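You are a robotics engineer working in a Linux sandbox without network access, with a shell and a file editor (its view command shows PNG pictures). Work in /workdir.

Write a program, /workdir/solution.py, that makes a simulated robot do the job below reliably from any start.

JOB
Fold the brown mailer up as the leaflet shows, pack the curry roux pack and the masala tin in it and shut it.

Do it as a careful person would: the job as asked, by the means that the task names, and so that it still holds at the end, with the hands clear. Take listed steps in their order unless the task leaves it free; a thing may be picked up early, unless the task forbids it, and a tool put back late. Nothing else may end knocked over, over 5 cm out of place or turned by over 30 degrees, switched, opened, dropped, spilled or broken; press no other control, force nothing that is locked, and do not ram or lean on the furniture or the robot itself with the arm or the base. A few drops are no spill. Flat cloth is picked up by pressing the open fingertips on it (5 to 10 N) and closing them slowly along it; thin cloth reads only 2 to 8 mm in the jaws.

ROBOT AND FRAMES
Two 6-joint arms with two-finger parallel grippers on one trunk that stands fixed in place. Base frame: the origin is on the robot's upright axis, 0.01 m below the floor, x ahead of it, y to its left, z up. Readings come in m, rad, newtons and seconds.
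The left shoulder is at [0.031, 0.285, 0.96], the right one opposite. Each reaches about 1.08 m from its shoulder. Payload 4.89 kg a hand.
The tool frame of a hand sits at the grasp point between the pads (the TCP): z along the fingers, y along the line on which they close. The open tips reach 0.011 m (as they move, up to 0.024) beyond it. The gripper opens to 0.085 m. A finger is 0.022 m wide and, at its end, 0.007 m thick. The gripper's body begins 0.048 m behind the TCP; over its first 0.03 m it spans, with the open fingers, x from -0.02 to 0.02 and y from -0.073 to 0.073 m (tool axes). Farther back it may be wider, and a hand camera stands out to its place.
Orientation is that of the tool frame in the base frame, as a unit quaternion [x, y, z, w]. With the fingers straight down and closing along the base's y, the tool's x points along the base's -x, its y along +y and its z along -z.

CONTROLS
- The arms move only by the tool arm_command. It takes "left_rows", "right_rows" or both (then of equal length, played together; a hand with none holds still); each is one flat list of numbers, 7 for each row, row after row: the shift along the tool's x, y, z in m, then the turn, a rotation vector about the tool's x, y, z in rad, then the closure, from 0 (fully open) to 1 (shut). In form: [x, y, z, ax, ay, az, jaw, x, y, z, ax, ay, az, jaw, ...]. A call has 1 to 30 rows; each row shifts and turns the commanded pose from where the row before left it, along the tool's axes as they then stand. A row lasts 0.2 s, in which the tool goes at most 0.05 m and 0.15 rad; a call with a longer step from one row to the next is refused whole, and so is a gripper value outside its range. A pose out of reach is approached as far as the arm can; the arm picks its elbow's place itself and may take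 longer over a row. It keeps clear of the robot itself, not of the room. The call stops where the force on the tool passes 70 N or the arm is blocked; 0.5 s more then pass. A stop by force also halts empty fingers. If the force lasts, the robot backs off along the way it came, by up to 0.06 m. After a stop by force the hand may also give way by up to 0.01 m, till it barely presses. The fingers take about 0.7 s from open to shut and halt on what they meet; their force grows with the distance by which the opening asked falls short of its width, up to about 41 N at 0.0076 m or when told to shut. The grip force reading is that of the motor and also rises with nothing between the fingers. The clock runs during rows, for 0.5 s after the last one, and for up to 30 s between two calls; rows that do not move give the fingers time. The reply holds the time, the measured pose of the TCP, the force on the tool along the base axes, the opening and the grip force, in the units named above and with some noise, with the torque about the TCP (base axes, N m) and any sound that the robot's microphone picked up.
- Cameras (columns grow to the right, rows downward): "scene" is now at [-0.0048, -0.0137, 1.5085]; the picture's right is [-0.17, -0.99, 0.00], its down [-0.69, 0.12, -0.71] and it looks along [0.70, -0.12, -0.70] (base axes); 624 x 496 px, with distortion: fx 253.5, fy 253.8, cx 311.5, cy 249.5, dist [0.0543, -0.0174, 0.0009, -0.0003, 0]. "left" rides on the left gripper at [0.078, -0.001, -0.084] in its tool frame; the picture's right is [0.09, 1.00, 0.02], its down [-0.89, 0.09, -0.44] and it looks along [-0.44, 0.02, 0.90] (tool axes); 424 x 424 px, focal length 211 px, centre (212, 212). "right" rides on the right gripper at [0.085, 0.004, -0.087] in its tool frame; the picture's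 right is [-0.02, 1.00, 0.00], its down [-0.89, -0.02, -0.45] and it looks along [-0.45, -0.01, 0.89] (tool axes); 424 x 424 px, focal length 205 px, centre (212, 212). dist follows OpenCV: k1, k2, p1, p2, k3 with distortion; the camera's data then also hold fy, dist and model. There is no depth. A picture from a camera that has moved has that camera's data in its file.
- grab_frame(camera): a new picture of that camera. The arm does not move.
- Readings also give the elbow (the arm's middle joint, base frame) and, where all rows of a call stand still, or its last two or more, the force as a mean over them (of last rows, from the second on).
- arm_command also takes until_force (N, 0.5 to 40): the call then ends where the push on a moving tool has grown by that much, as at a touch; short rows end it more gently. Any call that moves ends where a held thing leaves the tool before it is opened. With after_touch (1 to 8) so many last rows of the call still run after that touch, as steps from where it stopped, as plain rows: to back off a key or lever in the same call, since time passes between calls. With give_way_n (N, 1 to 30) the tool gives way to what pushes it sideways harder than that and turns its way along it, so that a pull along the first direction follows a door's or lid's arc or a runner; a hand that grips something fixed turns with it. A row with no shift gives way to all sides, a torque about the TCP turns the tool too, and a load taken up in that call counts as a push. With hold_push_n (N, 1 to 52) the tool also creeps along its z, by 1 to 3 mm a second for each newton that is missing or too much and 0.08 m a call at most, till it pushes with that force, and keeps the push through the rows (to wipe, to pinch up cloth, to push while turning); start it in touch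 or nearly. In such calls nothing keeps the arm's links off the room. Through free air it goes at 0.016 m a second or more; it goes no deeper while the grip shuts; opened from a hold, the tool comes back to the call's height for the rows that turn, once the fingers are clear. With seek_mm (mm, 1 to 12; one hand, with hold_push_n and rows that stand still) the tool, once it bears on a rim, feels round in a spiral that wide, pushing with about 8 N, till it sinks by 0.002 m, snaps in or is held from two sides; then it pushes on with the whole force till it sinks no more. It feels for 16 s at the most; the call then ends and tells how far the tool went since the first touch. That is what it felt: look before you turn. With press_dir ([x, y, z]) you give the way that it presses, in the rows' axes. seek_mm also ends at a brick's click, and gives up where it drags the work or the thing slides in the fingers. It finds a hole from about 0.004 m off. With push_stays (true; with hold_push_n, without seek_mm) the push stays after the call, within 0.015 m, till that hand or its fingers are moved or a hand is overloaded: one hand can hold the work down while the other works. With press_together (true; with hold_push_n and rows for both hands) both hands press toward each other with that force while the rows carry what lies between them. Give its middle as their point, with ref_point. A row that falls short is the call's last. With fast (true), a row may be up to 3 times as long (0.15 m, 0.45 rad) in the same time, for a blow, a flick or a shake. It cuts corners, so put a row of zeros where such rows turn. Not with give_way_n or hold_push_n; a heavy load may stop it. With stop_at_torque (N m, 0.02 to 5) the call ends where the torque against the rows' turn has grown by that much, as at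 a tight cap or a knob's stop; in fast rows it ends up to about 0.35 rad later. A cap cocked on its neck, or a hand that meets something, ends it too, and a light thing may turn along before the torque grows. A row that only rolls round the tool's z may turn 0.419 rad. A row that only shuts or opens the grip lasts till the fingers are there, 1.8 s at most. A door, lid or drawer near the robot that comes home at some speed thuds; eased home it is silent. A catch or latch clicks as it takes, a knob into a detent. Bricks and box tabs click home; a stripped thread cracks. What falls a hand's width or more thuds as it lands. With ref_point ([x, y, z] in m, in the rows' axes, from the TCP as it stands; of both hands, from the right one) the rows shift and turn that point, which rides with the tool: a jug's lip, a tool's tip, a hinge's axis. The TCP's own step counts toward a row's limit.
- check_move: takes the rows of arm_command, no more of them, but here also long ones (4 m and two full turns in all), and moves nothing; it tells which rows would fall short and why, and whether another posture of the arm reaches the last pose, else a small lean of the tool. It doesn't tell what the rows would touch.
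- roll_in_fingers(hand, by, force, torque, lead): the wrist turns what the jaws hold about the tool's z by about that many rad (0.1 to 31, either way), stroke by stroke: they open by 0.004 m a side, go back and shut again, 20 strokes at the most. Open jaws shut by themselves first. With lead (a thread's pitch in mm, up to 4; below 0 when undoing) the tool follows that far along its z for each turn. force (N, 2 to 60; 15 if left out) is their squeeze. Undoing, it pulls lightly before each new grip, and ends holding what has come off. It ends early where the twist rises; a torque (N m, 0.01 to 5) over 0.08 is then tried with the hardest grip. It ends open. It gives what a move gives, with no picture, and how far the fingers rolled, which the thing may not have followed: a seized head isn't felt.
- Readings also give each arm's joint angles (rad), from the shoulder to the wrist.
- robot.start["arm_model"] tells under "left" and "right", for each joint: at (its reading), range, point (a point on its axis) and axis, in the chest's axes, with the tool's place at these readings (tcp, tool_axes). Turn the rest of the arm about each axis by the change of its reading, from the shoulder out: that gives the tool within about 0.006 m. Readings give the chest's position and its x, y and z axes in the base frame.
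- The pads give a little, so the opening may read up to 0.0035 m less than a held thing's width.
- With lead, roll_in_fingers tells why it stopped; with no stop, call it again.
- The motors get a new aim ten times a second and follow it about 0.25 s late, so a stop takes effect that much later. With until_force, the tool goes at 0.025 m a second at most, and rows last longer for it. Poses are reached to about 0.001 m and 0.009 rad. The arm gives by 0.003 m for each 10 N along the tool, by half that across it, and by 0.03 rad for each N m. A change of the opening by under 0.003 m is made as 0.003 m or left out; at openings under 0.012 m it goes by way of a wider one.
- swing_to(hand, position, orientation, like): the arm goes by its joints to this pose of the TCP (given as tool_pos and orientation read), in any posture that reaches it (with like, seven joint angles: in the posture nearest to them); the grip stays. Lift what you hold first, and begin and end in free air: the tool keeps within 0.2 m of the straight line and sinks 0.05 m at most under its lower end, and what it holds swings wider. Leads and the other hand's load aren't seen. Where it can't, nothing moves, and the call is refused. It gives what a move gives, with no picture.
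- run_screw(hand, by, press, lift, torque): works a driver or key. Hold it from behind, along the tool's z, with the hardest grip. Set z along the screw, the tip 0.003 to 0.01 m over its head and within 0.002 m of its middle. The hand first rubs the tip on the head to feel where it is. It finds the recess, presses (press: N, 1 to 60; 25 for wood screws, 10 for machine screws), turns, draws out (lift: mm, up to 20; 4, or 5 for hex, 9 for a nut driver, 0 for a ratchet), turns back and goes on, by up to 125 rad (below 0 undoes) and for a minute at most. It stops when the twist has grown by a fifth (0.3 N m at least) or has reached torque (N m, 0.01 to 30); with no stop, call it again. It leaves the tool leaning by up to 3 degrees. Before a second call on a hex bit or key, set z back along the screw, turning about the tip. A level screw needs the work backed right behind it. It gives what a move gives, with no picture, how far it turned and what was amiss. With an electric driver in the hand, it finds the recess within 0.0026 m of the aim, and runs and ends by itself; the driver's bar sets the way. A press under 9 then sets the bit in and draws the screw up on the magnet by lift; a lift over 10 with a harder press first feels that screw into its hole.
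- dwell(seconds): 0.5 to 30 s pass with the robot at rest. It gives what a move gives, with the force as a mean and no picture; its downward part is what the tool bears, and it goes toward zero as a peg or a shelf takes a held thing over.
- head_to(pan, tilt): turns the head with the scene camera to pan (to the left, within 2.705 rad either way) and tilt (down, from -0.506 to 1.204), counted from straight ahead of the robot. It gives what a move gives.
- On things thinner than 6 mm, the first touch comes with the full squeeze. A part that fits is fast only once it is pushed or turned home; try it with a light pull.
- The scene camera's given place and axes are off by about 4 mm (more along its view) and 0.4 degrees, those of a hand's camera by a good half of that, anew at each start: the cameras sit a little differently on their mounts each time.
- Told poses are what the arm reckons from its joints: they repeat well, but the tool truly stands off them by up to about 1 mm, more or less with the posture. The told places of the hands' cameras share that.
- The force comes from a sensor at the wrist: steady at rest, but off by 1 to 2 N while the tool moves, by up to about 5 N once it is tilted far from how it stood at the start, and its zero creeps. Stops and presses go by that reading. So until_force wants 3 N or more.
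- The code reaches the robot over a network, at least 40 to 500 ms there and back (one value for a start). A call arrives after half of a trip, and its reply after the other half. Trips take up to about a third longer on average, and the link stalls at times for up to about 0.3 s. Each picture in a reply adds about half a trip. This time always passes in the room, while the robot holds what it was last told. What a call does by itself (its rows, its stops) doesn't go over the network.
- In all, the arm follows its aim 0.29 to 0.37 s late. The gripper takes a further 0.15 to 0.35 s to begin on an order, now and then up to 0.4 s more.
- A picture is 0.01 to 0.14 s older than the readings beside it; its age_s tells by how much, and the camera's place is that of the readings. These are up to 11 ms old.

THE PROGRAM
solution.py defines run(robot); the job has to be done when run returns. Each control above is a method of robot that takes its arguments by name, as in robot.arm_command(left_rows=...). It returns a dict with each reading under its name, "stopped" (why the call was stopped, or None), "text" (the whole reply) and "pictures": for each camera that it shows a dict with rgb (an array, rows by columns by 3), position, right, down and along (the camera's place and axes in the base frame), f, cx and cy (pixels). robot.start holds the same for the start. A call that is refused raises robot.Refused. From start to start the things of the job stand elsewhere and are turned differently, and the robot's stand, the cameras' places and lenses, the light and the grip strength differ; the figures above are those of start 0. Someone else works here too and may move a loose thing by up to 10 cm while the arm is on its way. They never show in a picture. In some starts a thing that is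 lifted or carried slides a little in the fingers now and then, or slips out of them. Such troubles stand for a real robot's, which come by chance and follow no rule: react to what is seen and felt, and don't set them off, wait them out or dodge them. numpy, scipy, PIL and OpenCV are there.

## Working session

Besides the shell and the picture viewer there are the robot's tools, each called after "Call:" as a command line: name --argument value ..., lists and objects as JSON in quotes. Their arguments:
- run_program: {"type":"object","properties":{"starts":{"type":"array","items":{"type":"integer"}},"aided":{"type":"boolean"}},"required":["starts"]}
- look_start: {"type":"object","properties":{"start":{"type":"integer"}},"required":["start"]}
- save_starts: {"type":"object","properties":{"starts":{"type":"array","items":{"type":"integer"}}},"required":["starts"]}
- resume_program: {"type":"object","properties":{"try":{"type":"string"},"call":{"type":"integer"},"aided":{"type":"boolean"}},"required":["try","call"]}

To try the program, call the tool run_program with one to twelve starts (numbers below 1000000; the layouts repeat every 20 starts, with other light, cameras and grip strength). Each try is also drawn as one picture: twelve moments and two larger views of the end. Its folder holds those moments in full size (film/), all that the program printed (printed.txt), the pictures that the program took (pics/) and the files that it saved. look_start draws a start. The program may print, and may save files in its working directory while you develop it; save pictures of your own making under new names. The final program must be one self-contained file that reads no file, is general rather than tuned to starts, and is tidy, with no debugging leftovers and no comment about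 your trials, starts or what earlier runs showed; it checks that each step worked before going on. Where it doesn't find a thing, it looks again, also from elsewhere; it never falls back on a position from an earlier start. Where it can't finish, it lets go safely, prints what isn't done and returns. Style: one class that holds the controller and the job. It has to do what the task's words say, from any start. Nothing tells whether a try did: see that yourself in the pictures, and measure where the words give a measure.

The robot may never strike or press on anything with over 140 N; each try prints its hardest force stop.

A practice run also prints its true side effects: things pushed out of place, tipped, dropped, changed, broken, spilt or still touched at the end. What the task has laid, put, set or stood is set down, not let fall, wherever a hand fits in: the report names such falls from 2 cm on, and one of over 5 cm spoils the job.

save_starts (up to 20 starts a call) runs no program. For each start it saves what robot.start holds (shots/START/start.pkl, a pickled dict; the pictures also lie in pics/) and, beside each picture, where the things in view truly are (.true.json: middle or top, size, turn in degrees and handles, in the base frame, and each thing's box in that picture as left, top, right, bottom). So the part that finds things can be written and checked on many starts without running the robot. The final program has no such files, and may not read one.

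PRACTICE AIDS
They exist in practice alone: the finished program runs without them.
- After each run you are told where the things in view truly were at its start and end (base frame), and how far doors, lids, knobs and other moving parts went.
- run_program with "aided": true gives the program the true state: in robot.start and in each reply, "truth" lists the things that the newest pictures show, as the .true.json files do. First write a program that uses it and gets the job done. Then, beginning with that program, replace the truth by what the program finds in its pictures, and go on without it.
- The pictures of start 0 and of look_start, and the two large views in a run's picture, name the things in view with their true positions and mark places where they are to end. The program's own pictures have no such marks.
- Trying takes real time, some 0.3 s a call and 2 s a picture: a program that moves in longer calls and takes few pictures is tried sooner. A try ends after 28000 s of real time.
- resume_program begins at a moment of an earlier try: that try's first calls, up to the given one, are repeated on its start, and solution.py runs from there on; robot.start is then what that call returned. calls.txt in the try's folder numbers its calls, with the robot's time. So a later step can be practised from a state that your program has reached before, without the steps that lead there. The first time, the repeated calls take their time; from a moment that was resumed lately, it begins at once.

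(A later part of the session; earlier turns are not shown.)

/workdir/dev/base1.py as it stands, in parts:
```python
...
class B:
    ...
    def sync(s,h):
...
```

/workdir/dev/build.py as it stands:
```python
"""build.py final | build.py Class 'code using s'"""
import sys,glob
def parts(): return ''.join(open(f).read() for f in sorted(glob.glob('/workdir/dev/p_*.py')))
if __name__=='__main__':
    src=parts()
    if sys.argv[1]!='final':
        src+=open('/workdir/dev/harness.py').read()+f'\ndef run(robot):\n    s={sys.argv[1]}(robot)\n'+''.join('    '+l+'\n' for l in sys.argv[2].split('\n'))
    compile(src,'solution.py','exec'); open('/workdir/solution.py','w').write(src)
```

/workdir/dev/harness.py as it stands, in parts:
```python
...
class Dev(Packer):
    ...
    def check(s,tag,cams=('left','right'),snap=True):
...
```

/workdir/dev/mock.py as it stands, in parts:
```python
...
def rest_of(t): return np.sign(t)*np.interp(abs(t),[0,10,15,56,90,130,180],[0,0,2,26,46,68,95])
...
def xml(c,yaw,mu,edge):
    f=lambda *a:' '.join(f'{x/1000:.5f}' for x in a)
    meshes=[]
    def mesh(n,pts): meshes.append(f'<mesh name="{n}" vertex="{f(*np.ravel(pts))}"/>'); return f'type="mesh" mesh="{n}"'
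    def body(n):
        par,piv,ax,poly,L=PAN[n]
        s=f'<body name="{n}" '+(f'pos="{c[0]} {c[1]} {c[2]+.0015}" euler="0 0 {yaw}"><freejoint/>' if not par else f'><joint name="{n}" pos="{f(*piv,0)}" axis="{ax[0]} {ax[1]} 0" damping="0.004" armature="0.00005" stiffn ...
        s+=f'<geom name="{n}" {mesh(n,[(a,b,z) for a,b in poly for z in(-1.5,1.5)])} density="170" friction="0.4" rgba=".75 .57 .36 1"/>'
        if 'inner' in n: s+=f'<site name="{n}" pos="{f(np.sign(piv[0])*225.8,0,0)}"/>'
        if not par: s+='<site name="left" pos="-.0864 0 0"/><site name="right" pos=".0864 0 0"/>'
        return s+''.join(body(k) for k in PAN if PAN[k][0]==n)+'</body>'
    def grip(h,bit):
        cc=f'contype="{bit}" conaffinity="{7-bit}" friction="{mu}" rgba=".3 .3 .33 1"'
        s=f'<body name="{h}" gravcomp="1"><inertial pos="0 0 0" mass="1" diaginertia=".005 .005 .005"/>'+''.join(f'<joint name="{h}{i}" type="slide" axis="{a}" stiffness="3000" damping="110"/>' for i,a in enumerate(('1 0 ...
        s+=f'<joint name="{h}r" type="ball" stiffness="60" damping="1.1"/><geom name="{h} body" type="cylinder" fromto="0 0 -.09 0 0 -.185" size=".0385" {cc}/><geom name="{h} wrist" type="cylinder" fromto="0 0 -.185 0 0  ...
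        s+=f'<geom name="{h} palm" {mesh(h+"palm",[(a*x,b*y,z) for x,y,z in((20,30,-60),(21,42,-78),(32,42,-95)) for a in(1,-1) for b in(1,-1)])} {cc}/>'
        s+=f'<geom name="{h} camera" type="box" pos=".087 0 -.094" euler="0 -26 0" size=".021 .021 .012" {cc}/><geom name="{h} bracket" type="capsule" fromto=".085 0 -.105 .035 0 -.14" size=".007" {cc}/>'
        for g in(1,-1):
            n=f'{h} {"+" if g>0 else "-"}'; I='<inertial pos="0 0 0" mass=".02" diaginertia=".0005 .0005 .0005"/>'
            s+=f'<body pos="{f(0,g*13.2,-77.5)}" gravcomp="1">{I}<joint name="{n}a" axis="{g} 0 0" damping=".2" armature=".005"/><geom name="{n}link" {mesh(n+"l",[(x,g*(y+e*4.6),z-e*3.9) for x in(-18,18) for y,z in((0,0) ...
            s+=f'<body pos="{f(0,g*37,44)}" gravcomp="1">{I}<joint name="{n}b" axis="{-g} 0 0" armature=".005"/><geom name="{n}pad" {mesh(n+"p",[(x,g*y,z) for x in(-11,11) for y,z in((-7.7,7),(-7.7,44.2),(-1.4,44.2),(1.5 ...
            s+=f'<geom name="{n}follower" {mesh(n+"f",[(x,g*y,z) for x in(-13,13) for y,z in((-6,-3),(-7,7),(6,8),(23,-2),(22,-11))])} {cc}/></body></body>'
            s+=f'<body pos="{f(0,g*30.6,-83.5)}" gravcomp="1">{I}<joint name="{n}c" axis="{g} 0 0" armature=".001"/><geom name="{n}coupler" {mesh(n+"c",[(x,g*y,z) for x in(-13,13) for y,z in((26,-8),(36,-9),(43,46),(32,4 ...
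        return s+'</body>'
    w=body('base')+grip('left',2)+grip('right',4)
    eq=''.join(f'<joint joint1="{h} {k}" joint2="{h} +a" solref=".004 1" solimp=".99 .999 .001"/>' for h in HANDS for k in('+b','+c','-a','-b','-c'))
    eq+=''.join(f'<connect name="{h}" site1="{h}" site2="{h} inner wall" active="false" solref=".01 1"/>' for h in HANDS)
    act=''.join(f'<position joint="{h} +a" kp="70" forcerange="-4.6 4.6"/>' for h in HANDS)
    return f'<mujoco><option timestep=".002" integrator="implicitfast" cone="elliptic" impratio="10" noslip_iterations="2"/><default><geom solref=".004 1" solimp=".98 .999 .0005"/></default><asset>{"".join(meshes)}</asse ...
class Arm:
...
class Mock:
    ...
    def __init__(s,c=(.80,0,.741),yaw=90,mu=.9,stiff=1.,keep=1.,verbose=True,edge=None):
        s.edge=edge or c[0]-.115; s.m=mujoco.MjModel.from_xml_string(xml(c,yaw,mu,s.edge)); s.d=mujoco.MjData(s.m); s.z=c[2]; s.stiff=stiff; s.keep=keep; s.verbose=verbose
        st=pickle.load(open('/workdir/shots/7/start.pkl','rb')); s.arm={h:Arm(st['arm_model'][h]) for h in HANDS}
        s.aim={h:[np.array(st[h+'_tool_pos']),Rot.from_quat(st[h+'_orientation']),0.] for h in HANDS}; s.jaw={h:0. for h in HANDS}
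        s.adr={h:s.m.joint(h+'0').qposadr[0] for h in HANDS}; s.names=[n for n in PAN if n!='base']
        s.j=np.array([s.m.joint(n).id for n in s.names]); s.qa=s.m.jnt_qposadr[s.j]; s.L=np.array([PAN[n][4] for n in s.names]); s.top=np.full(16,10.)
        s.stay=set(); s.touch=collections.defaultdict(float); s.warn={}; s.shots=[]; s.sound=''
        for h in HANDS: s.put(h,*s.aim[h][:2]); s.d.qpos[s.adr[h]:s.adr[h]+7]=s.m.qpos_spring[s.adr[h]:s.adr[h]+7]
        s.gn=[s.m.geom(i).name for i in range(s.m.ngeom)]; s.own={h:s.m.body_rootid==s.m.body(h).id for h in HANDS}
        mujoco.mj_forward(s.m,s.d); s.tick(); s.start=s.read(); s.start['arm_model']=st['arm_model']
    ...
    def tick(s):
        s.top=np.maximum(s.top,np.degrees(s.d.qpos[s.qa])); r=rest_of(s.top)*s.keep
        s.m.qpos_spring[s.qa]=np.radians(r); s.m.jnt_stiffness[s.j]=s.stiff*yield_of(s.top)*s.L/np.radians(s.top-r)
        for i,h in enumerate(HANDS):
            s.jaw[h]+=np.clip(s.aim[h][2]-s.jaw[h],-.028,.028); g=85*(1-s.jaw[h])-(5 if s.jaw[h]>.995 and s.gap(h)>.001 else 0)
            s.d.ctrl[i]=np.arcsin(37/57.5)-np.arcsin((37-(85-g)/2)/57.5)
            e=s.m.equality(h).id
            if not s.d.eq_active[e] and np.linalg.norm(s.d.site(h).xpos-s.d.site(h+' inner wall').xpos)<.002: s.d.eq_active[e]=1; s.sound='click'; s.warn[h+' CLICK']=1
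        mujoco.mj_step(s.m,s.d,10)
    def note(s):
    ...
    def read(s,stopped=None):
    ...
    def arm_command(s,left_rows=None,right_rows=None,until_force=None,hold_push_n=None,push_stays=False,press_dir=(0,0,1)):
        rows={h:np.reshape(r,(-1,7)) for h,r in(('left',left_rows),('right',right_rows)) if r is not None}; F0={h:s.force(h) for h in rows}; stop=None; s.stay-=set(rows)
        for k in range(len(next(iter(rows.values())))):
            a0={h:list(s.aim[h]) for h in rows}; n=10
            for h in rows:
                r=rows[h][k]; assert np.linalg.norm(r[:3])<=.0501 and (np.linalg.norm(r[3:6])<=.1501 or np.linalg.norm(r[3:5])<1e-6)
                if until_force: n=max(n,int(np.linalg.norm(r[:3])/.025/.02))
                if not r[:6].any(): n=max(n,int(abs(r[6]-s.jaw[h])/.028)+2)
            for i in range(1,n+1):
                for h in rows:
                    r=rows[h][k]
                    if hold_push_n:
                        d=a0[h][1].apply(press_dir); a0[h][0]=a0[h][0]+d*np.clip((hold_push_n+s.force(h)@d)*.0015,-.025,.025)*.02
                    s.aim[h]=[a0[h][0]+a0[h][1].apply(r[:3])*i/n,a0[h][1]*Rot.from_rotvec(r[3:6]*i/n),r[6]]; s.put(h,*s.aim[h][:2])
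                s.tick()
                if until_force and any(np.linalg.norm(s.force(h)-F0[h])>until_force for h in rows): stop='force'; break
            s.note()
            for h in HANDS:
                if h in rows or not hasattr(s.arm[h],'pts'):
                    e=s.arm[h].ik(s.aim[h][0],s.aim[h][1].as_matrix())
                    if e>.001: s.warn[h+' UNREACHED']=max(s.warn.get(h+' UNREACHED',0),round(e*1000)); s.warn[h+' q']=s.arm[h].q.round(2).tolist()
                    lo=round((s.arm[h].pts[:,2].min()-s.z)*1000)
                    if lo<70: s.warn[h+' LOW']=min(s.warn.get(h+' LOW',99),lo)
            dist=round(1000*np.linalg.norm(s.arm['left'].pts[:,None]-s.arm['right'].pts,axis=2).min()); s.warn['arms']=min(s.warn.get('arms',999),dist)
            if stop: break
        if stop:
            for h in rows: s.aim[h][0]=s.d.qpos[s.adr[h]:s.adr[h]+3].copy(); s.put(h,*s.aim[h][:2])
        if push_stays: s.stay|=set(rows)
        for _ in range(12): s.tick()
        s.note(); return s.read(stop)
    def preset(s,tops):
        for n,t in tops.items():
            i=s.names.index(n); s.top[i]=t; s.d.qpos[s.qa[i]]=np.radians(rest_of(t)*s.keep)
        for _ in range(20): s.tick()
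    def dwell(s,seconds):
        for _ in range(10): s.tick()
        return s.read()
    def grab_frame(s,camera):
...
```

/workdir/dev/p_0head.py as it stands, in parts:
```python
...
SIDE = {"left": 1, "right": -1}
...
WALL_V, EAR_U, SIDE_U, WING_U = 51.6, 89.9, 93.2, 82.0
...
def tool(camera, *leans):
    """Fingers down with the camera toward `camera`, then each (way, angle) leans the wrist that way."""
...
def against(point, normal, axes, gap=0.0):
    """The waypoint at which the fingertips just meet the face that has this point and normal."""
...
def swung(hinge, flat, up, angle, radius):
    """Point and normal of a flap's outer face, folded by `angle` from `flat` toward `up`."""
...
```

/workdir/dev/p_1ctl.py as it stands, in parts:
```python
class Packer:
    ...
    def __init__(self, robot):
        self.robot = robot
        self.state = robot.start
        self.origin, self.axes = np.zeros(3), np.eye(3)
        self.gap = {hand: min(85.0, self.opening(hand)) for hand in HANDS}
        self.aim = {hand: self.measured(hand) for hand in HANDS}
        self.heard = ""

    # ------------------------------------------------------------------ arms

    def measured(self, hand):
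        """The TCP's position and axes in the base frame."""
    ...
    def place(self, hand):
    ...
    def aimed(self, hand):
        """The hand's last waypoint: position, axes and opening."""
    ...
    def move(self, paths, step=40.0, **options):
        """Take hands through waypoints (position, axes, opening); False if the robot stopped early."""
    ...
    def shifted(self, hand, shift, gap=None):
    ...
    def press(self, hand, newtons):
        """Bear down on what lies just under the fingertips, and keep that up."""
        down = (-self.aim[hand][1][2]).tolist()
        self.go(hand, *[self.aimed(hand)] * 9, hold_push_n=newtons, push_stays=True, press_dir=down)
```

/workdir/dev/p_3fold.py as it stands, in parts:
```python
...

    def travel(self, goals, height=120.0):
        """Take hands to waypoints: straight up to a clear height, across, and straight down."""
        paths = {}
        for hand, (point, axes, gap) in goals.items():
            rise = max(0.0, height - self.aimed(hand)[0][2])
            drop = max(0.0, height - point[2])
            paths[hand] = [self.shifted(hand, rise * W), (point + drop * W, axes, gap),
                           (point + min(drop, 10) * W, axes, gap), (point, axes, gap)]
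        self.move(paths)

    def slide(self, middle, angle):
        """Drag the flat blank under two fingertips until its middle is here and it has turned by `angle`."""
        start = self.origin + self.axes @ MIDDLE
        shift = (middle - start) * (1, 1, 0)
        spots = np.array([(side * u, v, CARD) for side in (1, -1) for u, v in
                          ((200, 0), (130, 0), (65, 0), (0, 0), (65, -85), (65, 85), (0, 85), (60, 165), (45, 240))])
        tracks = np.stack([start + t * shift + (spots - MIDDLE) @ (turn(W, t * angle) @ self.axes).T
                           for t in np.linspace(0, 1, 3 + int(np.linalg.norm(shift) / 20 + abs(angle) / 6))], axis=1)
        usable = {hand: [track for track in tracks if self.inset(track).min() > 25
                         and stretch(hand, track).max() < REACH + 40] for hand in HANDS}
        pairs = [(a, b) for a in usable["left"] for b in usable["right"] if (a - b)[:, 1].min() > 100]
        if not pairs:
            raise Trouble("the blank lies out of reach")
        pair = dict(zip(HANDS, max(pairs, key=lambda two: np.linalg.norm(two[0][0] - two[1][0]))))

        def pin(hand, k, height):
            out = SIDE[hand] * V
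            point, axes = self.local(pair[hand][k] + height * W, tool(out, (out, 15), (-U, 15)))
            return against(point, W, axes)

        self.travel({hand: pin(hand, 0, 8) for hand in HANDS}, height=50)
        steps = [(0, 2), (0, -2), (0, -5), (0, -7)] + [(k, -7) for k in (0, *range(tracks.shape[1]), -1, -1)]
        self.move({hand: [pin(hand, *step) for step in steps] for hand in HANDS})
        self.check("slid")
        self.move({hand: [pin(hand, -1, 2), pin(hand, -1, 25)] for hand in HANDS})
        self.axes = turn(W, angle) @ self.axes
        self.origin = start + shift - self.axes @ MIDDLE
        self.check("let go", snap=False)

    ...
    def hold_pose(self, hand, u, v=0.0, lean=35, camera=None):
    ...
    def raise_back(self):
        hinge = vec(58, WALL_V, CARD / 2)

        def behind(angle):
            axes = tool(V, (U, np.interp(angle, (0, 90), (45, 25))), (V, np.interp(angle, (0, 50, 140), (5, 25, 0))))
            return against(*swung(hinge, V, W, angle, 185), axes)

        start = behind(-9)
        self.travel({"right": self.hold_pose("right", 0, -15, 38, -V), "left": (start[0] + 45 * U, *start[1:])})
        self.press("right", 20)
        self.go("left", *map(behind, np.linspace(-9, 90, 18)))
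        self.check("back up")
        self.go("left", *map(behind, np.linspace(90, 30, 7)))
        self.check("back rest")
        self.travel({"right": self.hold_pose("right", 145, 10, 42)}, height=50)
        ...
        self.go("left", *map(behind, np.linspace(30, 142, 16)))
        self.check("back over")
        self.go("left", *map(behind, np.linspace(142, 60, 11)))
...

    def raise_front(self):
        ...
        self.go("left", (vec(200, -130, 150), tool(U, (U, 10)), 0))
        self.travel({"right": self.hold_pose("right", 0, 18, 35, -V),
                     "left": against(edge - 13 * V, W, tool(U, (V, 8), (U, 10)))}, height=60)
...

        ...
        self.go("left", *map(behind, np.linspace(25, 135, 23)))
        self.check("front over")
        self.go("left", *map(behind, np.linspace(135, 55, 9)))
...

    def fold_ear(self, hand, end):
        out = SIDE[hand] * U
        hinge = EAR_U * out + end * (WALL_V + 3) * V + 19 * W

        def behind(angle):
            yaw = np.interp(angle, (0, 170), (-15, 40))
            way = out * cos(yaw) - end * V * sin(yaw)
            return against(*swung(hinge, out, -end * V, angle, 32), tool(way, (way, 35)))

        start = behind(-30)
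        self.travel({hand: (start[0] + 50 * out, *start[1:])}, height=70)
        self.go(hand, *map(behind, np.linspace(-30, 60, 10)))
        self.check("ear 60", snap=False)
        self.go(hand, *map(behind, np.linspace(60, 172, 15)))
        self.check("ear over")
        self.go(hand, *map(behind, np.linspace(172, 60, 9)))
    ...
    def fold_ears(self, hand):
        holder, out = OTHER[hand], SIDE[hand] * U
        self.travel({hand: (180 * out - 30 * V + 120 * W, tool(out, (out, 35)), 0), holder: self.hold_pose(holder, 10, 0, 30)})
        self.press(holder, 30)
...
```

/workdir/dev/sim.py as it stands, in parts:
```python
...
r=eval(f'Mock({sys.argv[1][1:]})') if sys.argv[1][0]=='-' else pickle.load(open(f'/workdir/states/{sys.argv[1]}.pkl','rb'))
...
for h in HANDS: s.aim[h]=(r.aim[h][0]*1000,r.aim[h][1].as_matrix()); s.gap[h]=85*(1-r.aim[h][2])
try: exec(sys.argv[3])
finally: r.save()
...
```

View /workdir/pics/m.png

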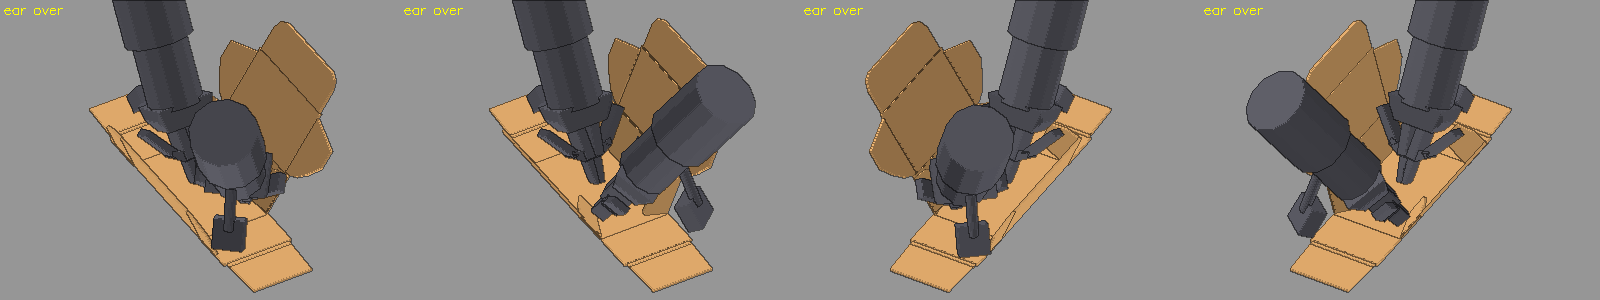

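```bash
cd /workdir && tail -8 runs/009_start6/calls.txt | cut -c1-150; python3 - <<'E'
s=open('dev/mock.py').read()
s=s.replace("stop=None; s.stay-=set(rows)","stop=None\n        for h in s.stay&set(rows): s.aim[h][0]=s.d.qpos[s.adr[h]:s.adr[h]+3].copy()\n        s.stay-=set(rows)")
open('dev/mock.py','w').write(s)
E
python3 dev/build.py Aided 's.locate(); s.gap={h:0 for h in HANDS}; s.check("start")
hinge, axes = vec(65, -WALL_V, CARD / 2), tool(U, (U, 20))
def behind(angle):
    if angle < 90: return against(swung(hinge, -V, W, angle, HEIGHT)[0] - 12 * W, -V, axes)
    return against(*swung(hinge, -V, W, angle, HEIGHT - 12), axes)
for wait in (0,0,5,10,30):
    s.go("left", *map(behind, np.linspace(55, 135, 10)))
    if wait: s.state=robot.dwell(seconds=wait)
    s.check("over %d"%wait,("left",))
    s.go("left", *map(behind, np.linspace(135, 55, 9))); s.check("rest",("left",))
s.state=robot.dwell(seconds=20); s.check("later",("left",))
s.go("right",s.shifted("right",30*W)); s.note("after stay",s.place("right")-s.aimed("right")[0])'
```

```text
44 74.1 s grab_frame
45 74.3 s grab_frame
46 80.0 s arm_command
47 80.1 s grab_frame
48 80.3 s grab_frame
49 83.0 s arm_command
50 83.1 s grab_frame
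51 83.3 s grab_frame
```

Call:
resume_program --try "009_start6" --call 49 --aided true

```text
start 6: the program ran to its end; ended at 182 s after 30 calls; force stops 0; side effects: the hand isn't clear of order box; picture: runs/010_start6/film.png
truly, at the start (base frame, m): brown mailer middle [0.781, -0.068, 0.736], turned 97.0 degrees; curry roux pack middle [1.017, 0.334, 0.744], turned -8.0 degrees; brown mailer inside top [0.777, -0.069, 0.738], turned 97.0 degrees; masala tin middle [0.876, -0.341, 0.744], turned 128.0 degrees; brown mailer left lid wing middle [0.63, -0.191, 0.736], turned to 0.0 degrees (shut 90.0, open 0.0); brown mailer left back ear middle [0.713, -0.189, 0.736], turned to 0.0 degrees (shut 90.0, open 0.0); brown mailer left wall top middle [0.799, -0.227, 0.736], turned to -0.0 degrees (shut 90.0, open 0.0); brown mailer left inner wall middle [0.803, -0.261, 0.736], turned to -0.0 degrees (shut 90.0, open 0.0); brown mailer left outer wall middle [0.795, -0.192, 0.736], turned to -0.0 degrees (shut 90.0, open 0.0); brown mailer lid middle [0.618, -0.087, 0.736], turned to -0.0 degrees (shut 90.0, open 0.0); brown mailer back wall middle [0.698, -0.078, 0.736], turned to -0.0 degrees (shut 90.0, open 0.0); brown mailer tuck flap middle [0.541, -0.096, 0.736], turned to -0.0 degrees (shut 90.0, open 0.0); brown mailer left front ear middle [0.875, -0.171, 0.736], turned to -0.0 degrees (shut 90.0, open 0.0); brown mailer front wall middle [0.863, -0.059, 0.736], turned to 0.0 degrees (shut 90.0, open 0.0); brown mailer right lid wing middle [0.606, 0.018, 0.736], turned to 0.0 degrees (shut 90.0, open 0.0); brown mailer right back ear middle [0.687, 0.034, 0.736], turned to 0.0 degrees (shut 90.0, open 0.0)
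truly, at the end (base frame, m): brown mailer middle [0.754, -0.008, 0.736], turned 95.0 degrees; curry roux pack middle [1.017, 0.334, 0.744], turned -8.0 degrees; brown mailer inside top [0.75, -0.009, 0.738], turned 95.0 degrees; masala tin middle [0.876, -0.341, 0.744], turned 128.0 degrees; brown mailer back wall middle [0.691, -0.014, 0.765], turned to 67.0 degrees (shut 90.0, open 0.0); brown mailer right front ear middle [0.802, 0.108, 0.766], turned to 0.0 degrees (shut 90.0, open 0.0); brown mailer front wall middle [0.812, -0.004, 0.767], turned to 78.9 degrees (shut 90.0, open 0.0); brown mailer lid middle [0.66, -0.016, 0.841], turned to 1.1 degrees (shut 90.0, open 0.0); brown mailer left back ear middle [0.7, -0.126, 0.764], turned to -1.3 degrees (shut 90.0, open 0.0); brown mailer left outer wall middle [0.764, -0.133, 0.736], turned to 0.0 degrees (shut 90.0, open 0.0); brown mailer right outer wall middle [0.744, 0.116, 0.736], turned to 0.0 degrees (shut 90.0, open 0.0); brown mailer right back ear middle [0.682, 0.099, 0.764], turned to -1.2 degrees (shut 90.0, open 0.0); brown mailer left lid wing middle [0.669, -0.121, 0.841], turned to 0.0 degrees (shut 90.0, open 0.0); brown mailer right wall top middle [0.741, 0.151, 0.736], turned to 0.0 degrees (shut 90.0, open 0.0); brown mailer left wall top middle [0.767, -0.168, 0.736], turned to 0.3 degrees (shut 90.0, open 0.0); brown mailer right lid wing middle [0.652, 0.089, 0.841], turned to 0.0 degrees (shut 90.0, open 0.0)
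truly, parts that move: brown mailer left lid wing turns from 90 (shut) to 0 (open) degrees: 0 at the start, 0 to 0 on the way, 0 at the end; brown mailer left back ear turns from 90 (shut) to 0 (open) degrees: 0 at the start, -1.3 to 0 on the way, -1.3 at the end; brown mailer left wall top turns from 90 (shut) to 0 (open) degrees: -0 at the start, -0 to 0.3 on the way, 0.3 at the end; brown mailer left inner wall turns from 90 (shut) to 0 (open) degrees: -0 at the start, -0 to 0.1 on the way, 0 at the end; brown mailer left outer wall turns from 90 (shut) to 0 (open) degrees: -0 at the start, -0 to -0 on the way, 0 at the end; brown mailer lid turns from 90 (shut) to 0 (open) degrees: -0 at the start, -0.4 to 10.1 on the way, 1.1 at the end; brown mailer back wall turns from 90 (shut) to 0 (open) degrees: -0 at the start, -0 to 135.3 on the way, 67 at the end; brown mailer tuck flap turns from 90 (shut) to 0 (open) degrees: -0 at the start, -0 to 2.8 on the way, 1.4 at the end
```

```bash
cd /workdir && cat > dev/l.sh <<'E'
#!/bin/bash
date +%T; for d in $(ls -d /workdir/runs/* | tail -${1:-1}); do echo $d; cat $d/log.txt | cut -c1-${2:-200}; done
E
chmod +x dev/l.sh; dev/l.sh
```

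```text
11:55:13
/workdir/runs/010_start6
[83.0] start: F=69 B=67 lbe=-1 rbe=-1 lid=1 | [0.  0.4 1. ] yaw -1 tilt 0 Fl [-0.3  0.9  0.6] Fr [-0.2 10.1 39.9] gaps 0.0 0.0
[86.6] over 0: F=132 | [0.  0.4 1. ] yaw -1 tilt 0 Fl [-0.2 -2.9  1.1] Fr [-0.4 10.  39.8] gaps 0.0 0.0
[89.4] rest: F=72 | [-0.  -0.6  1. ] yaw -1 tilt 0 Fl [-0.2  0.7  0.5] Fr [ 0.2 10.  39.6] gaps 0.0 0.0
[92.4] over 0: F=132 | [-0.  -0.6  1. ] yaw -1 tilt 0 Fl [-0.6 -2.7  1.1] Fr [-0.1  9.5 40. ] gaps 0.0 0.0
[95.2] rest: F=75 | [-0.  -0.6  1. ] yaw 0 tilt 0 Fl [-0.3  0.7  0.7] Fr [-0.1  9.5 39.6] gaps 0.0 0.0
[103.9] over 5: F=133 | [-0.  -0.6  1. ] yaw 0 tilt 0 Fl [-0.1 -2.7  1.3] Fr [ 0.   9.1 39.5] gaps 0.0 0.0
[106.7] rest: F=78 | [-0.  -0.6  1. ] yaw 0 tilt 0 Fl [-0.6  0.4  0.5] Fr [ 0.1  8.8 39.2] gaps 0.0 0.0
[120.3] over 10: F=133 | [-0.  -0.6  1. ] yaw 0 tilt 0 Fl [-1.1 -1.3  2.9] Fr [ 0.1  7.9 39.2] gaps 0.0 0.0
[123.2] rest: F=79 | [-0.  -0.6  1. ] yaw 0 tilt 0 Fl [-0.4  0.6  0.5] Fr [ 0.1  8.1 39.7] gaps 0.0 0.0
[156.8] over 30: F=133 | [-0.  -0.6  1. ] yaw 0 tilt 0 Fl [ 0.3 -2.7  1.3] Fr [ 0.3  6.6 39.1] gaps 0.0 0.0
[159.6] rest: F=79 | [-0.  -0.6  1. ] yaw 0 tilt 0 Fl [-0.4  0.3  0.8] Fr [ 0.   6.6 39.6] gaps 0.0 0.0
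[180.5] later:  | [-0.  -0.6  1. ] yaw 0 tilt 0 Fl [-0.3  0.6  0.8] Fr [ 0.3  5.4 39.2] gaps 0.0 0.0
    after stay [  0.3   0.9 -17.8]
```

```bash
cd /workdir
python3 - <<'E'
s=open('dev/mock.py').read()
s=s.replace("        for h in s.stay&set(rows): s.aim[h][0]=s.d.qpos[s.adr[h]:s.adr[h]+3].copy()\n","")
s=s.replace("r=rest_of(s.top)*s.keep\n","s.set=r=np.maximum(rest_of(s.top)*s.keep,s.set+np.maximum(0,.6*s.keep*np.degrees(s.d.qpos[s.qa])-s.set)*s.dt/6)\n")
s=s.replace("s.top=np.full(16,10.)","s.top=np.full(16,10.); s.set=np.zeros(16); s.dt=.02")
s=s.replace("s.top[i]=t; s.d.qpos[s.qa[i]]=np.radians(rest_of(t)*s.keep)","s.top[i]=t; s.set[i]=.595*t*s.keep; s.d.qpos[s.qa[i]]=np.radians(s.set[i])")
s=s.replace("        for _ in range(10): s.tick()\n        return s.read()","        s.dt=seconds/25\n        for _ in range(25): s.tick()\n        s.dt=.02; return s.read()")
s=s.replace("np.radians(s.top-r)","np.radians(s.top-rest_of(s.top))")
open('dev/mock.py','w').write(s)

s=open('dev/p_1ctl.py').read()
s=s.replace('''        self.heard = ""
''','''        self.heard = ""
        self.pressing = set()
''')
s=s.replace('''push_stays=True, press_dir=down)
''','''push_stays=True, press_dir=down)
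        self.pressing.add(hand)

    def wait(self, seconds):
        self.state = self.robot.dwell(seconds=seconds)
        self.heard += self.state["text"]

    def travel(self, goals, height=120.0):
        """Take hands through free air to waypoints: up to a clear height, across, and down."""
        bearing = self.pressing & set(goals)
        if bearing:
            self.move({hand: [self.shifted(hand, 30 * W)] * 2 for hand in bearing}, step=12)
            self.aim.update({hand: self.measured(hand) for hand in bearing})
            self.pressing -= bearing
        paths = {}
        for hand, (point, axes, gap) in goals.items():
            rise, drop = max(0.0, height - self.aimed(hand)[0][2]), max(0.0, height - point[2])
            paths[hand] = [self.shifted(hand, rise * W), (point + drop * W, axes, gap),
                           (point + min(drop, 10) * W, axes, gap), goals[hand], goals[hand]]
        self.move(paths)
        self.aim.update({hand: self.measured(hand) for hand in goals})
        astray = {hand: [goal] for hand, goal in goals.items() if np.linalg.norm(self.place(hand) - goal[0]) > 1}
        if astray:
            self.note("astray", {hand: self.place(hand) - goals[hand][0] for hand in astray})
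            self.move(astray)
''')
open('dev/p_1ctl.py','w').write(s)
s=open('dev/p_3fold.py').read()
a=s.index('    def travel('); b=s.index('    def slide(')
s=s[:a]+s[b:]
s=s.replace('''        self.check("back over")''','''        self.wait(14)
        self.check("back over")''').replace('''        self.check("front over")''','''        self.wait(14)
        self.check("front over")''').replace('''        self.check("ear over")''','''        self.wait(10)
        self.check("ear over")''').replace("self.hold_pose(holder, 10, 0, 30)","self.hold_pose(holder, 10, 5, 30, -V)")
open('dev/p_3fold.py','w').write(s)
s=open('dev/sim.py').read()
s=s.replace("try: exec","s.pressing=set(r.stay)\ntry: exec")
open('dev/sim.py','w').write(s)
E
python3 dev/sim.py - a 'r.preset({"front wall":135,"back wall":135}); s.travel({"right":s.hold_pose("right",0,12,35,-V),"left":(vec(65,-110,80),tool(U,(U,20)),0)},240); s.press("right",40); s.check("x")'; python3 dev/sim.py a b 's.az=60; s.el=40; s.fold_ears("left"); s.az=-60; s.fold_ears("right")'
```

```text
[9.1] x: F=80 B=78 | [-1.4 -0.1  1.5] yaw 0 tilt 0 Fl [0. 0. 0.] Fr [-1.3 -0.3 44.8] gaps 0.0 0.0
        r+pad|base:45 {'arms': 217, 'left UNREACHED': 37, 'left q': [0.16, 1.28, 0.03, 1.31, 1.23, -1.4]}
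[18.9] ear 60: F=80 B=92 rbe=53 | [ 0.1 -0.6  1.5] yaw 0 tilt 0 Fl [ 5.9 -0.5  0.9] Fr [-1.3 -1.5 29.5] gaps 0.0 0.0
        l+pad|rBear:8 r+pad|base:65 rbody|llid wing:0 router|rBear:7 {'arms': 217}
[22.7] ear over: B=66 rbe=160 | [0.1 0.  1.5] yaw 0 tilt 0 Fl [0. 0. 0.] Fr [-1.8  0.1 29.6] gaps 0.0 0.0
        l+pad|rBear:5 l-pad|rBear:5 r+pad|base:153 {'arms': 197}
[25.4] ear rest: B=79 rbe=94 | [0.2 0.  1.4] yaw 0 tilt 0 Fl [0. 0. 0.] Fr [-1.9  0.1 33.3] gaps 0.0 0.0
        l+pad|rBear:1 l-pad|rBear:4 r+pad|base:33 {'arms': 197}
[29.4] ear 60: F=104 rfe=11 | [-1.8  4.4  1.5] yaw 4 tilt 0 Fl [ 7.1 -7.3  3.4] Fr [-5.5  7.6 26.4] gaps 0.0 0.0
        l-pad|rFear:15 r+pad|base:45 router|rFear:23 {'arms': 272}
[33.2] ear over: F=94 rfe=48 | [-36.6   7.7   1.5] yaw 0 tilt 0 Fl [29.8  5.  10. ] Fr [-24.2  -3.1  30.9] gaps 0.0 0.2
        l-follower|rFear:26 l-pad|rFear:29 r+pad|base:36 router|rFear:27 {'arms': 196}
[35.9] ear rest: F=80 rfe=27 | [-30.6  10.4   1.5] yaw 3 tilt 0 Fl [0. 0. 0.] Fr [-6.9  5.8 34.6] gaps 0.0 0.0
        l-follower|rFear:31 l-pad|rFear:25 r+pad|base:36 router|rFear:19 {'arms': 196}
[47.5] ear 60: B=91 lbe=54 | [-0.3 -0.6  1.6] yaw 0 tilt 0 Fl [ 1.1 -1.1 30.7] Fr [-1.5  2.7  0.9] gaps 0.0 0.0
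        l-coupler|rBear:2 l-pad|base:42 r-pad|lBear:4 {'arms': 302}
[51.2] ear over: B=70 lbe=164 | [-0.1 -0.2  1.6] yaw 0 tilt 0 Fl [ 1.5 -0.1 30.7] Fr [ 0.2 -1.   1.6] gaps 0.0 0.0
        l-coupler|rBear:1 l-pad|base:32 r+pad|lBear:3 r-pad|lBear:4 {'arms': 226}
[53.9] ear rest: B=79 lbe=96 | [-0.2 -0.   1.6] yaw 0 tilt 0 Fl [ 1.3  0.1 30.9] Fr [0. 0. 0.] gaps 0.0 0.0
        l-pad|base:38 r+pad|lBear:2 {'arms': 226}
[58.0] ear 60: F=94 lfe=49 | [-0.1  1.3  1.6] yaw -1 tilt 0 Fl [ 1.8  1.9 30.7] Fr [-3.1 -4.4  1.7] gaps 0.0 0.0
        l-pad|base:42 louter|lFear:5 r+pad|lFear:7 router|rFear:3 {'arms': 300}
[61.7] ear over: F=71 lfe=168 | [-0.1  1.3  1.6] yaw -1 tilt 0 Fl [ 1.7  1.1 31. ] Fr [-0.   1.   1.5] gaps 0.0 0.0
        l-pad|base:32 louter|lFear:3 r+coupler|lBear:0 r+pad|lFear:5 r-pad|lFear:5 {'arms': 227}
[64.4] ear rest: F=80 lfe=99 | [-0.2  1.1  1.6] yaw -1 tilt 0 Fl [ 1.3  0.6 31. ] Fr [0. 0. 0.] gaps 0.0 0.0
        l-pad|base:38 r+coupler|lBear:2 r+follower|lBear:2 r-pad|lFear:1 {'arms': 227}
```

```bash
cd /workdir && python3 dev/sim.py a - 's.az=70; s.el=15
hand="left"; end=-1; out=U
hinge = EAR_U * out + end * (WALL_V + 3) * V + 19 * W
def behind(angle):
    yaw = np.interp(angle, (0, 170), (-15, 40))
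    way = out * cos(yaw) - end * V * sin(yaw)
    return against(*swung(hinge, out, -end * V, angle, 32), tool(way, (way, 35)))
st=behind(-30)
s.travel({hand: (st[0] + 50 * out, *st[1:])}, height=70)
for a in (-30,-10,0,10,20,30,45,60): s.go(hand,behind(a),step=5); s.check(str(a))' | cut -c1-150
```

```text
[13.2] -30: F=80 B=78 | [-0.5 -0.1  1.4] yaw 0 tilt 0 Fl [0. 0. 0.] Fr [-2.9 -0.5 42.9] gaps 2.7 0.0
        r+pad|base:67 {'arms': 232}
[14.1] -10:  | [-0.5 -0.1  1.5] yaw 0 tilt 0 Fl [0. 0. 0.] Fr [-3.2 -0.5 45.4] gaps 0.0 0.0
        r+pad|base:67 {'arms': 287}
[14.5] 0: F=83 rfe=2 | [-0.6 -0.1  1.5] yaw 1 tilt 0 Fl [0. 0. 0.] Fr [-3.1 -0.3 45.9] gaps 0.5 0.0
        r+pad|base:46 {'arms': 289}
[15.1] 10: F=89 | [-0.6 -0.1 -0.1] yaw 1 tilt 0 Fl [0. 0. 0.] Fr [-23.4  -0.1 223.8] gaps 0.0 0.0
        l-pad|rFear:1 r+pad|base:224 {'arms': 289}
[15.8] 20: F=90 rfe=5 | [-0.4  0.   1.5] yaw 1 tilt 0 Fl [-0.6 -1.9  1.5] Fr [-3.7  0.1 45.5] gaps 0.0 0.0
        l-pad|rFear:2 r+pad|base:46 {'arms': 287}
[16.4] 30: F=99 rfe=9 | [-0.2  0.7  1.5] yaw 2 tilt 0 Fl [ 0.3 -1.9  0.4] Fr [-3.5  1.7 47.2] gaps 2.5 0.0
        l-pad|rFear:2 r+pad|base:47 {'arms': 285}
[17.1] 45: F=102 rfe=10 | [-0.1  0.7  1.6] yaw 3 tilt 0 Fl [ 2.1 -2.6  0.4] Fr [-3.6  2.  45.6] gaps 0.0 0.0
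        l-pad|rFear:10 r+pad|base:46 router|rFear:18 {'arms': 280}
[17.7] 60: F=104 | [-0.9  2.3  1.6] yaw 4 tilt 0 Fl [ 14.3 -15.1   4.5] Fr [-5.8  5.9 47.9] gaps 0.0 0.0
        l-pad|rFear:21 r+pad|base:48 router|rFear:25 {'arms': 273}
```

View /workdir/pics/m.png

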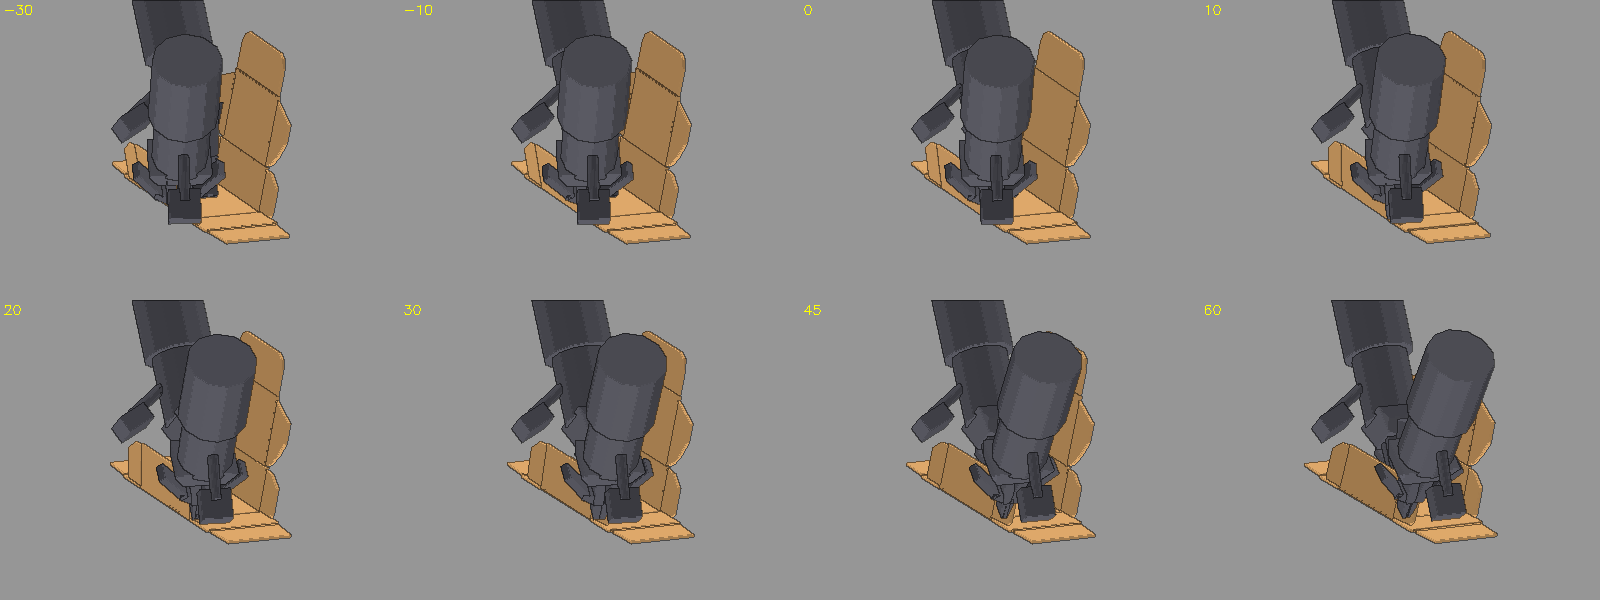

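```bash
cd /workdir && python3 - <<'E'
s=open('dev/mock.py').read()
s=s.replace('impratio="10" noslip_iterations="2"/>','impratio="30"><flag multiccd="enable"/></option>').replace('<geom solref=".004 1" solimp=".98 .999 .0005"/>','<geom solref=".005 1" solimp=".98 .998 .0005"/>')
open('dev/mock.py','w').write(s)
s=open('dev/p_3fold.py').read()
a=s.index('    def fold_ear('); b=s.index('        start = behind(-30)')
s=s[:a]+'''    def fold_ear(self, hand, end):
        """Push an ear round by its lower corner, so that its wall does not tip in instead."""
        out = SIDE[hand] * U

        def behind(angle):
            height, radius, lean = (np.interp(angle, (0, 45, 90, 170), values) for values in
                                    ((9.5, 13, 18, 20), (43, 36, 33, 36), (8, 4, 0, -8)))
            hinge = EAR_U * out + end * (WALL_V + height / 8) * V + height * W
            return against(*swung(hinge, out, -end * V, angle, radius), tool(-V, (out, 35), (end * V, lean)))

'''+s[b:]
s=s.replace("behind(-30)","behind(-25)").replace("np.linspace(-30, 60, 10)","np.linspace(-25, 60, 12)").replace("172","168")
open('dev/p_3fold.py','w').write(s)
E
python3 dev/sim.py - a 'r.preset({"front wall":135,"back wall":135}); s.travel({"right":s.hold_pose("right",0,12,35,-V),"left":(vec(65,-110,80),tool(U,(U,20)),0)},240); s.press("right",40); s.check("x")'; python3 dev/sim.py a b 's.az=60; s.el=40; s.fold_ears("left"); s.az=-60; s.fold_ears("right")'
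```

```text
[9.1] x: F=80 B=78 | [-0.8 -0.   1.4] yaw 0 tilt 0 Fl [0. 0. 0.] Fr [-0.6 -0.1 40.4] gaps 0.0 0.0
        r+pad|base:58 {'arms': 217, 'left UNREACHED': 37, 'left q': [0.16, 1.28, 0.03, 1.31, 1.23, -1.4]}
[20.9] ear 60: F=80 B=93 rbe=54 lw=-2 rw=35 | [-0.3 -0.4  1.5] yaw 0 tilt 0 Fl [1.6 2.4 2.6] Fr [-2.2 -1.3 29.2] gaps 0.0 0.0
        l+coupler|rlid wing:4 l+pad|rBear:4 r+pad|base:31 rbody|llid wing:2 router|rBear:1 {'arms': 217, 'left UNREACHED': 48, 'left q': [0.03, 0.86, 1.48, 2.4, 0.96, -3.05]}
[24.7] ear over: B=69 rbe=160 lw=-0 rw=92 | [-0.5 -0.2  1.5] yaw 0 tilt 0 Fl [ 0.7 -0.2  0.5] Fr [-2.6 -0.3 29.3] gaps 0.0 0.0
        l+coupler|rlid wing:7 l+pad|rBear:4 lpalm|rlid wing:1 r+pad|base:31 rbody|llid wing:3 router|rBear:3 {'left UNREACHED': 16, 'left q': [0.07, 0.91, 1.34, 2.25, 0.96, -3.05], 'arms': 212}
[27.4] ear rest: B=79 rbe=94 rw=67 | [-0.4 -0.   1.5] yaw 0 tilt 0 Fl [0. 0. 0.] Fr [-2.2 -0.  29.3] gaps 0.0 0.0
        l+pad|rBear:2 lpalm|rlid wing:1 r+pad|base:46 {'arms': 212, 'left UNREACHED': 42, 'left q': [-0.05, 0.83, 1.51, 2.36, 0.96, -3.05]}
[31.8] ear 60: F=84 rfe=58 | [-0.4  0.2  1.5] yaw 0 tilt 0 Fl [0. 0. 0.] Fr [-1.9  0.4 29.1] gaps 0.0 0.0
        l+pad|rFear:4 r+pad|base:30 {'left UNREACHED': 42, 'left q': [0.02, 0.99, 1.17, 2.13, 0.96, -3.05], 'arms': 273}
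[35.6] ear over: F=72 rfe=161 | [-0.7  0.1  1.5] yaw 0 tilt 0 Fl [0. 0. 0.] Fr [-2.2  0.3 28.3] gaps 0.0 0.0
        l+pad|rFear:4 l-pad|rFear:2 r+pad|base:30 {'left UNREACHED': 17, 'left q': [0.06, 0.96, 1.26, 2.31, 0.96, -3.05], 'arms': 213}
[38.3] ear rest: F=80 rfe=95 | [-0.7  0.1  1.5] yaw 0 tilt 0 Fl [0. 0. 0.] Fr [-2.   0.1 29.1] gaps 0.0 0.0
        l+pad|rFear:2 r+pad|base:29 {'arms': 213, 'left UNREACHED': 41, 'left q': [-0.04, 0.97, 1.2, 2.1, 0.96, -3.05]}
[51.7] ear 60: F=79 B=76 lbe=58 lid=5 lw=51 rw=57 | [ 0.  -0.7  1.5] yaw 1 tilt 0 Fl [-0.  -2.6 30.5] Fr [-3.4  3.6  2.2] gaps 0.0 0.0
        l-coupler|rBear:13 l-coupler|rFear:12 l-pad|base:25 lbody|rlid wing:1 r+pad|base:1 r-coupler|llid wing:3 r-pad|lBear:2 {'arms': 271, 'left UNREACHED': 41, 'left q': [0.06, 0.85, 1.19, 2.06, 1.0, -3.05], 'right UNREACHED': 60, 'right q': [0.02, 0.87, 1.45, 2.36, 0.96, -3.05]}
[55.4] ear over: B=69 lbe=160 lid=1 lw=92 rw=67 | [ 0.4 -0.3  1.5] yaw 0 tilt 0 Fl [ 1.3 -1.1 29.6] Fr [-2.3 -0.9  0.1] gaps 0.0 0.0
        l-coupler|rBear:5 l-coupler|rFear:6 l-pad|base:28 lbody|rlid wing:1 r-coupler|llid wing:3 r-pad|lBear:3 rpalm|llid wing:1 {'right UNREACHED': 28, 'right q': [0.09, 0.93, 1.27, 2.14, 0.95, -3.05], 'arms': 211}
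[58.1] ear rest: B=74 lbe=94 lw=59 rw=66 | [ 0.5 -0.1  1.5] yaw 0 tilt 0 Fl [ 1.3 -0.6 29.5] Fr [0. 0. 0.] gaps 0.0 0.0
        l-coupler|rFear:2 l-pad|base:35 r-coupler|llid wing:0 r-pad|lBear:2 rpalm|llid wing:1 {'arms': 211, 'right UNREACHED': 54, 'right q': [-0.05, 0.84, 1.48, 2.32, 0.96, -3.05]}
[62.6] ear 60: lfe=60 | [ 0.5 -0.   1.5] yaw 0 tilt 0 Fl [ 1.1  0.  29.3] Fr [-0.9 -1.7 -0.5] gaps 0.0 0.0
        l-coupler|rBear:0 l-coupler|rFear:2 l-pad|base:29 r-pad|lFear:2 {'right UNREACHED': 54, 'right q': [0.02, 1.0, 1.14, 2.09, 0.96, -3.05], 'arms': 272}
[66.3] ear over: F=73 lfe=161 | [ 0.8 -0.1  1.5] yaw 0 tilt 0 Fl [ 1.7 -0.  29.2] Fr [-0.9  0.9  0.2] gaps 0.0 0.0
        l-coupler|rFear:2 l-pad|base:47 r-pad|lFear:3 {'right UNREACHED': 28, 'right q': [0.09, 0.97, 1.24, 2.37, 0.97, -3.05], 'arms': 211}
[69.0] ear rest: F=79 lfe=94 | [ 0.9 -0.1  1.5] yaw 0 tilt 0 Fl [ 1.5  0.1 29.6] Fr [0. 0. 0.] gaps 0.0 0.0
        l-coupler|rFear:1 l-pad|base:41 r-pad|lFear:1 {'arms': 211, 'right UNREACHED': 51, 'right q': [-0.04, 0.98, 1.17, 2.05, 0.96, -3.05]}
```

```bash
cd /workdir && python3 - <<'E'
s=open('dev/p_3fold.py').read()
s=s.replace("tool(-V, (out, 35), (end * V, lean))","tool(out - end * V, (out, 35), (end * V, lean))").replace("((9.5, 13, 18, 20), (43, 36, 33, 36), (8, 4, 0, -8))","((13, 16, 20, 22), (35, 38, 35, 38), (10, 4, 0, -8))")
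s=s.replace("self.hold_pose(holder, 10, 5, 30, -V)","self.hold_pose(holder, 10, -10, 25)")
s=s.replace("self.hold_pose(\"right\", 0, -15, 38, -V)","self.hold_pose(\"right\", 0, -15, 38, -U - 2 * V)").replace("self.hold_pose(\"right\", 0, 18, 35, -V)","self.hold_pose(\"right\", 0, 18, 35, -U - 2 * V)")
open('dev/p_3fold.py','w').write(s)
E
python3 dev/sim.py - a 'r.preset({"front wall":135,"back wall":135}); s.travel({"right":s.hold_pose("right",0,18,35,-U-2*V),"left":(vec(65,-110,80),tool(U,(U,20)),0)},240); s.press("right",40); s.check("x")'; python3 dev/sim.py a b 's.az=60; s.el=40; s.fold_ears("left"); s.az=-60; s.fold_ears("right")' | cut -c1-170
```

```text
    astray {'right': array([-0.4, -0.5,  2.6])}
[8.5] x: F=79 B=78 | [-3.   6.5  1.9] yaw 4 tilt 0 Fl [0. 0. 0.] Fr [-7.  -8.5 37. ] gaps 0.0 0.0
        r+pad|base:7 rcamera|lFear:38 {'arms': 220, 'left UNREACHED': 37, 'left q': [0.16, 1.28, 0.03, 1.31, 1.23, -1.4]}
[19.9] ear 60: F=80 B=85 rbe=57 | [-0.  -0.3  1.5] yaw 0 tilt 0 Fl [3.  0.4 2. ] Fr [-0.3 -0.6 31.2] gaps 0.0 0.0
        l+pad|rBear:5 r+pad|base:21 r-pad|base:23 rcamera|lFear:21 {'arms': 221}
[23.7] ear over: B=68 rbe=159 | [-0.3 -0.2  1.5] yaw 0 tilt 0 Fl [-0.7 -1.7  0.9] Fr [-0.7 -0.4 28.4] gaps 0.0 0.0
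        l+pad|rBear:3 l-pad|rBear:4 r+pad|base:15 r-pad|base:19 {'arms': 200}
[26.4] ear rest: B=79 rbe=94 | [-0.3 -0.1  1.5] yaw 0 tilt 0 Fl [0. 0. 0.] Fr [-0.6 -0.3 28.4] gaps 0.0 0.0
        l-pad|rBear:2 r+pad|base:20 r-pad|base:21 {'arms': 200}
[32.6] ear 60: F=83 rfe=57 | [-0.4  0.5  1.5] yaw 1 tilt 0 Fl [0. 0. 0.] Fr [-0.7  0.7 31.2] gaps 0.0 0.0
        l-pad|rFear:4 r+pad|base:21 r-coupler|Fwall:0 r-pad|base:22 {'arms': 258}
[36.4] ear over: F=72 rfe=163 | [-0.7  0.8  1.5] yaw 1 tilt 0 Fl [0. 0. 0.] Fr [-0.9  0.7 28.6] gaps 0.0 0.0
        l+pad|rFear:6 l-pad|rFear:4 r+pad|base:20 r-pad|base:19 {'arms': 198}
[39.1] ear rest: F=80 rfe=96 | [-0.6  0.7  1.5] yaw 1 tilt 0 Fl [0. 0. 0.] Fr [-0.7  0.3 28.1] gaps 0.0 0.0
        l+pad|rFear:3 r+pad|base:15 r-pad|base:14 {'arms': 198}
[50.3] ear 60: B=90 lbe=56 | [-0.1 -0.1  1.5] yaw 0 tilt 0 Fl [ 0.2 -0.1 33.9] Fr [-2.3  1.8 -0.6] gaps 0.0 0.0
        l+pad|base:22 l-coupler|lid:0 l-pad|base:24 r-pad|lBear:5 {'arms': 263}
[54.0] ear over: B=72 lbe=162 | [0.1 0.1 1.5] yaw 0 tilt 0 Fl [ 0.5  0.3 33.9] Fr [ 0.  -0.9  1.3] gaps 0.0 0.0
        l+pad|base:28 l-pad|base:29 r+pad|lBear:3 r-pad|lBear:3 {'arms': 202}
[56.7] ear rest: B=79 lbe=95 | [0.  0.4 1.5] yaw 0 tilt 0 Fl [ 0.3  0.5 33.9] Fr [0. 0. 0.] gaps 0.0 0.0
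        l+pad|base:28 l-pad|base:28 r+pad|lBear:2 r-pad|lBear:1 {'arms': 202}
[63.0] ear 60: F=83 lfe=58 | [-0.   0.8  1.5] yaw 0 tilt 0 Fl [ 0.   1.1 32.6] Fr [-1.1 -2.9 -1. ] gaps 0.0 0.0
        l+coupler|Fwall:2 l+pad|base:30 l-pad|base:30 r+pad|lFear:3 {'arms': 260}
[66.7] ear over: F=74 lfe=161 | [-0.1 -0.1  1.5] yaw 1 tilt 0 Fl [ 0.8 -0.2 34. ] Fr [-0.1  1.   1.1] gaps 0.0 0.0
        l+coupler|Fwall:0 l+pad|base:29 l-pad|base:30 r+pad|lFear:3 r-pad|lFear:2 {'arms': 200}
[69.4] ear rest: F=80 lfe=94 | [-0.3  0.   1.3] yaw 2 tilt 0 Fl [ 0.3  0.3 39.2] Fr [0. 0. 0.] gaps 0.0 0.0
        l+pad|base:28 l-pad|base:29 r+pad|lFear:0 r-pad|lFear:3 {'arms': 200}
```

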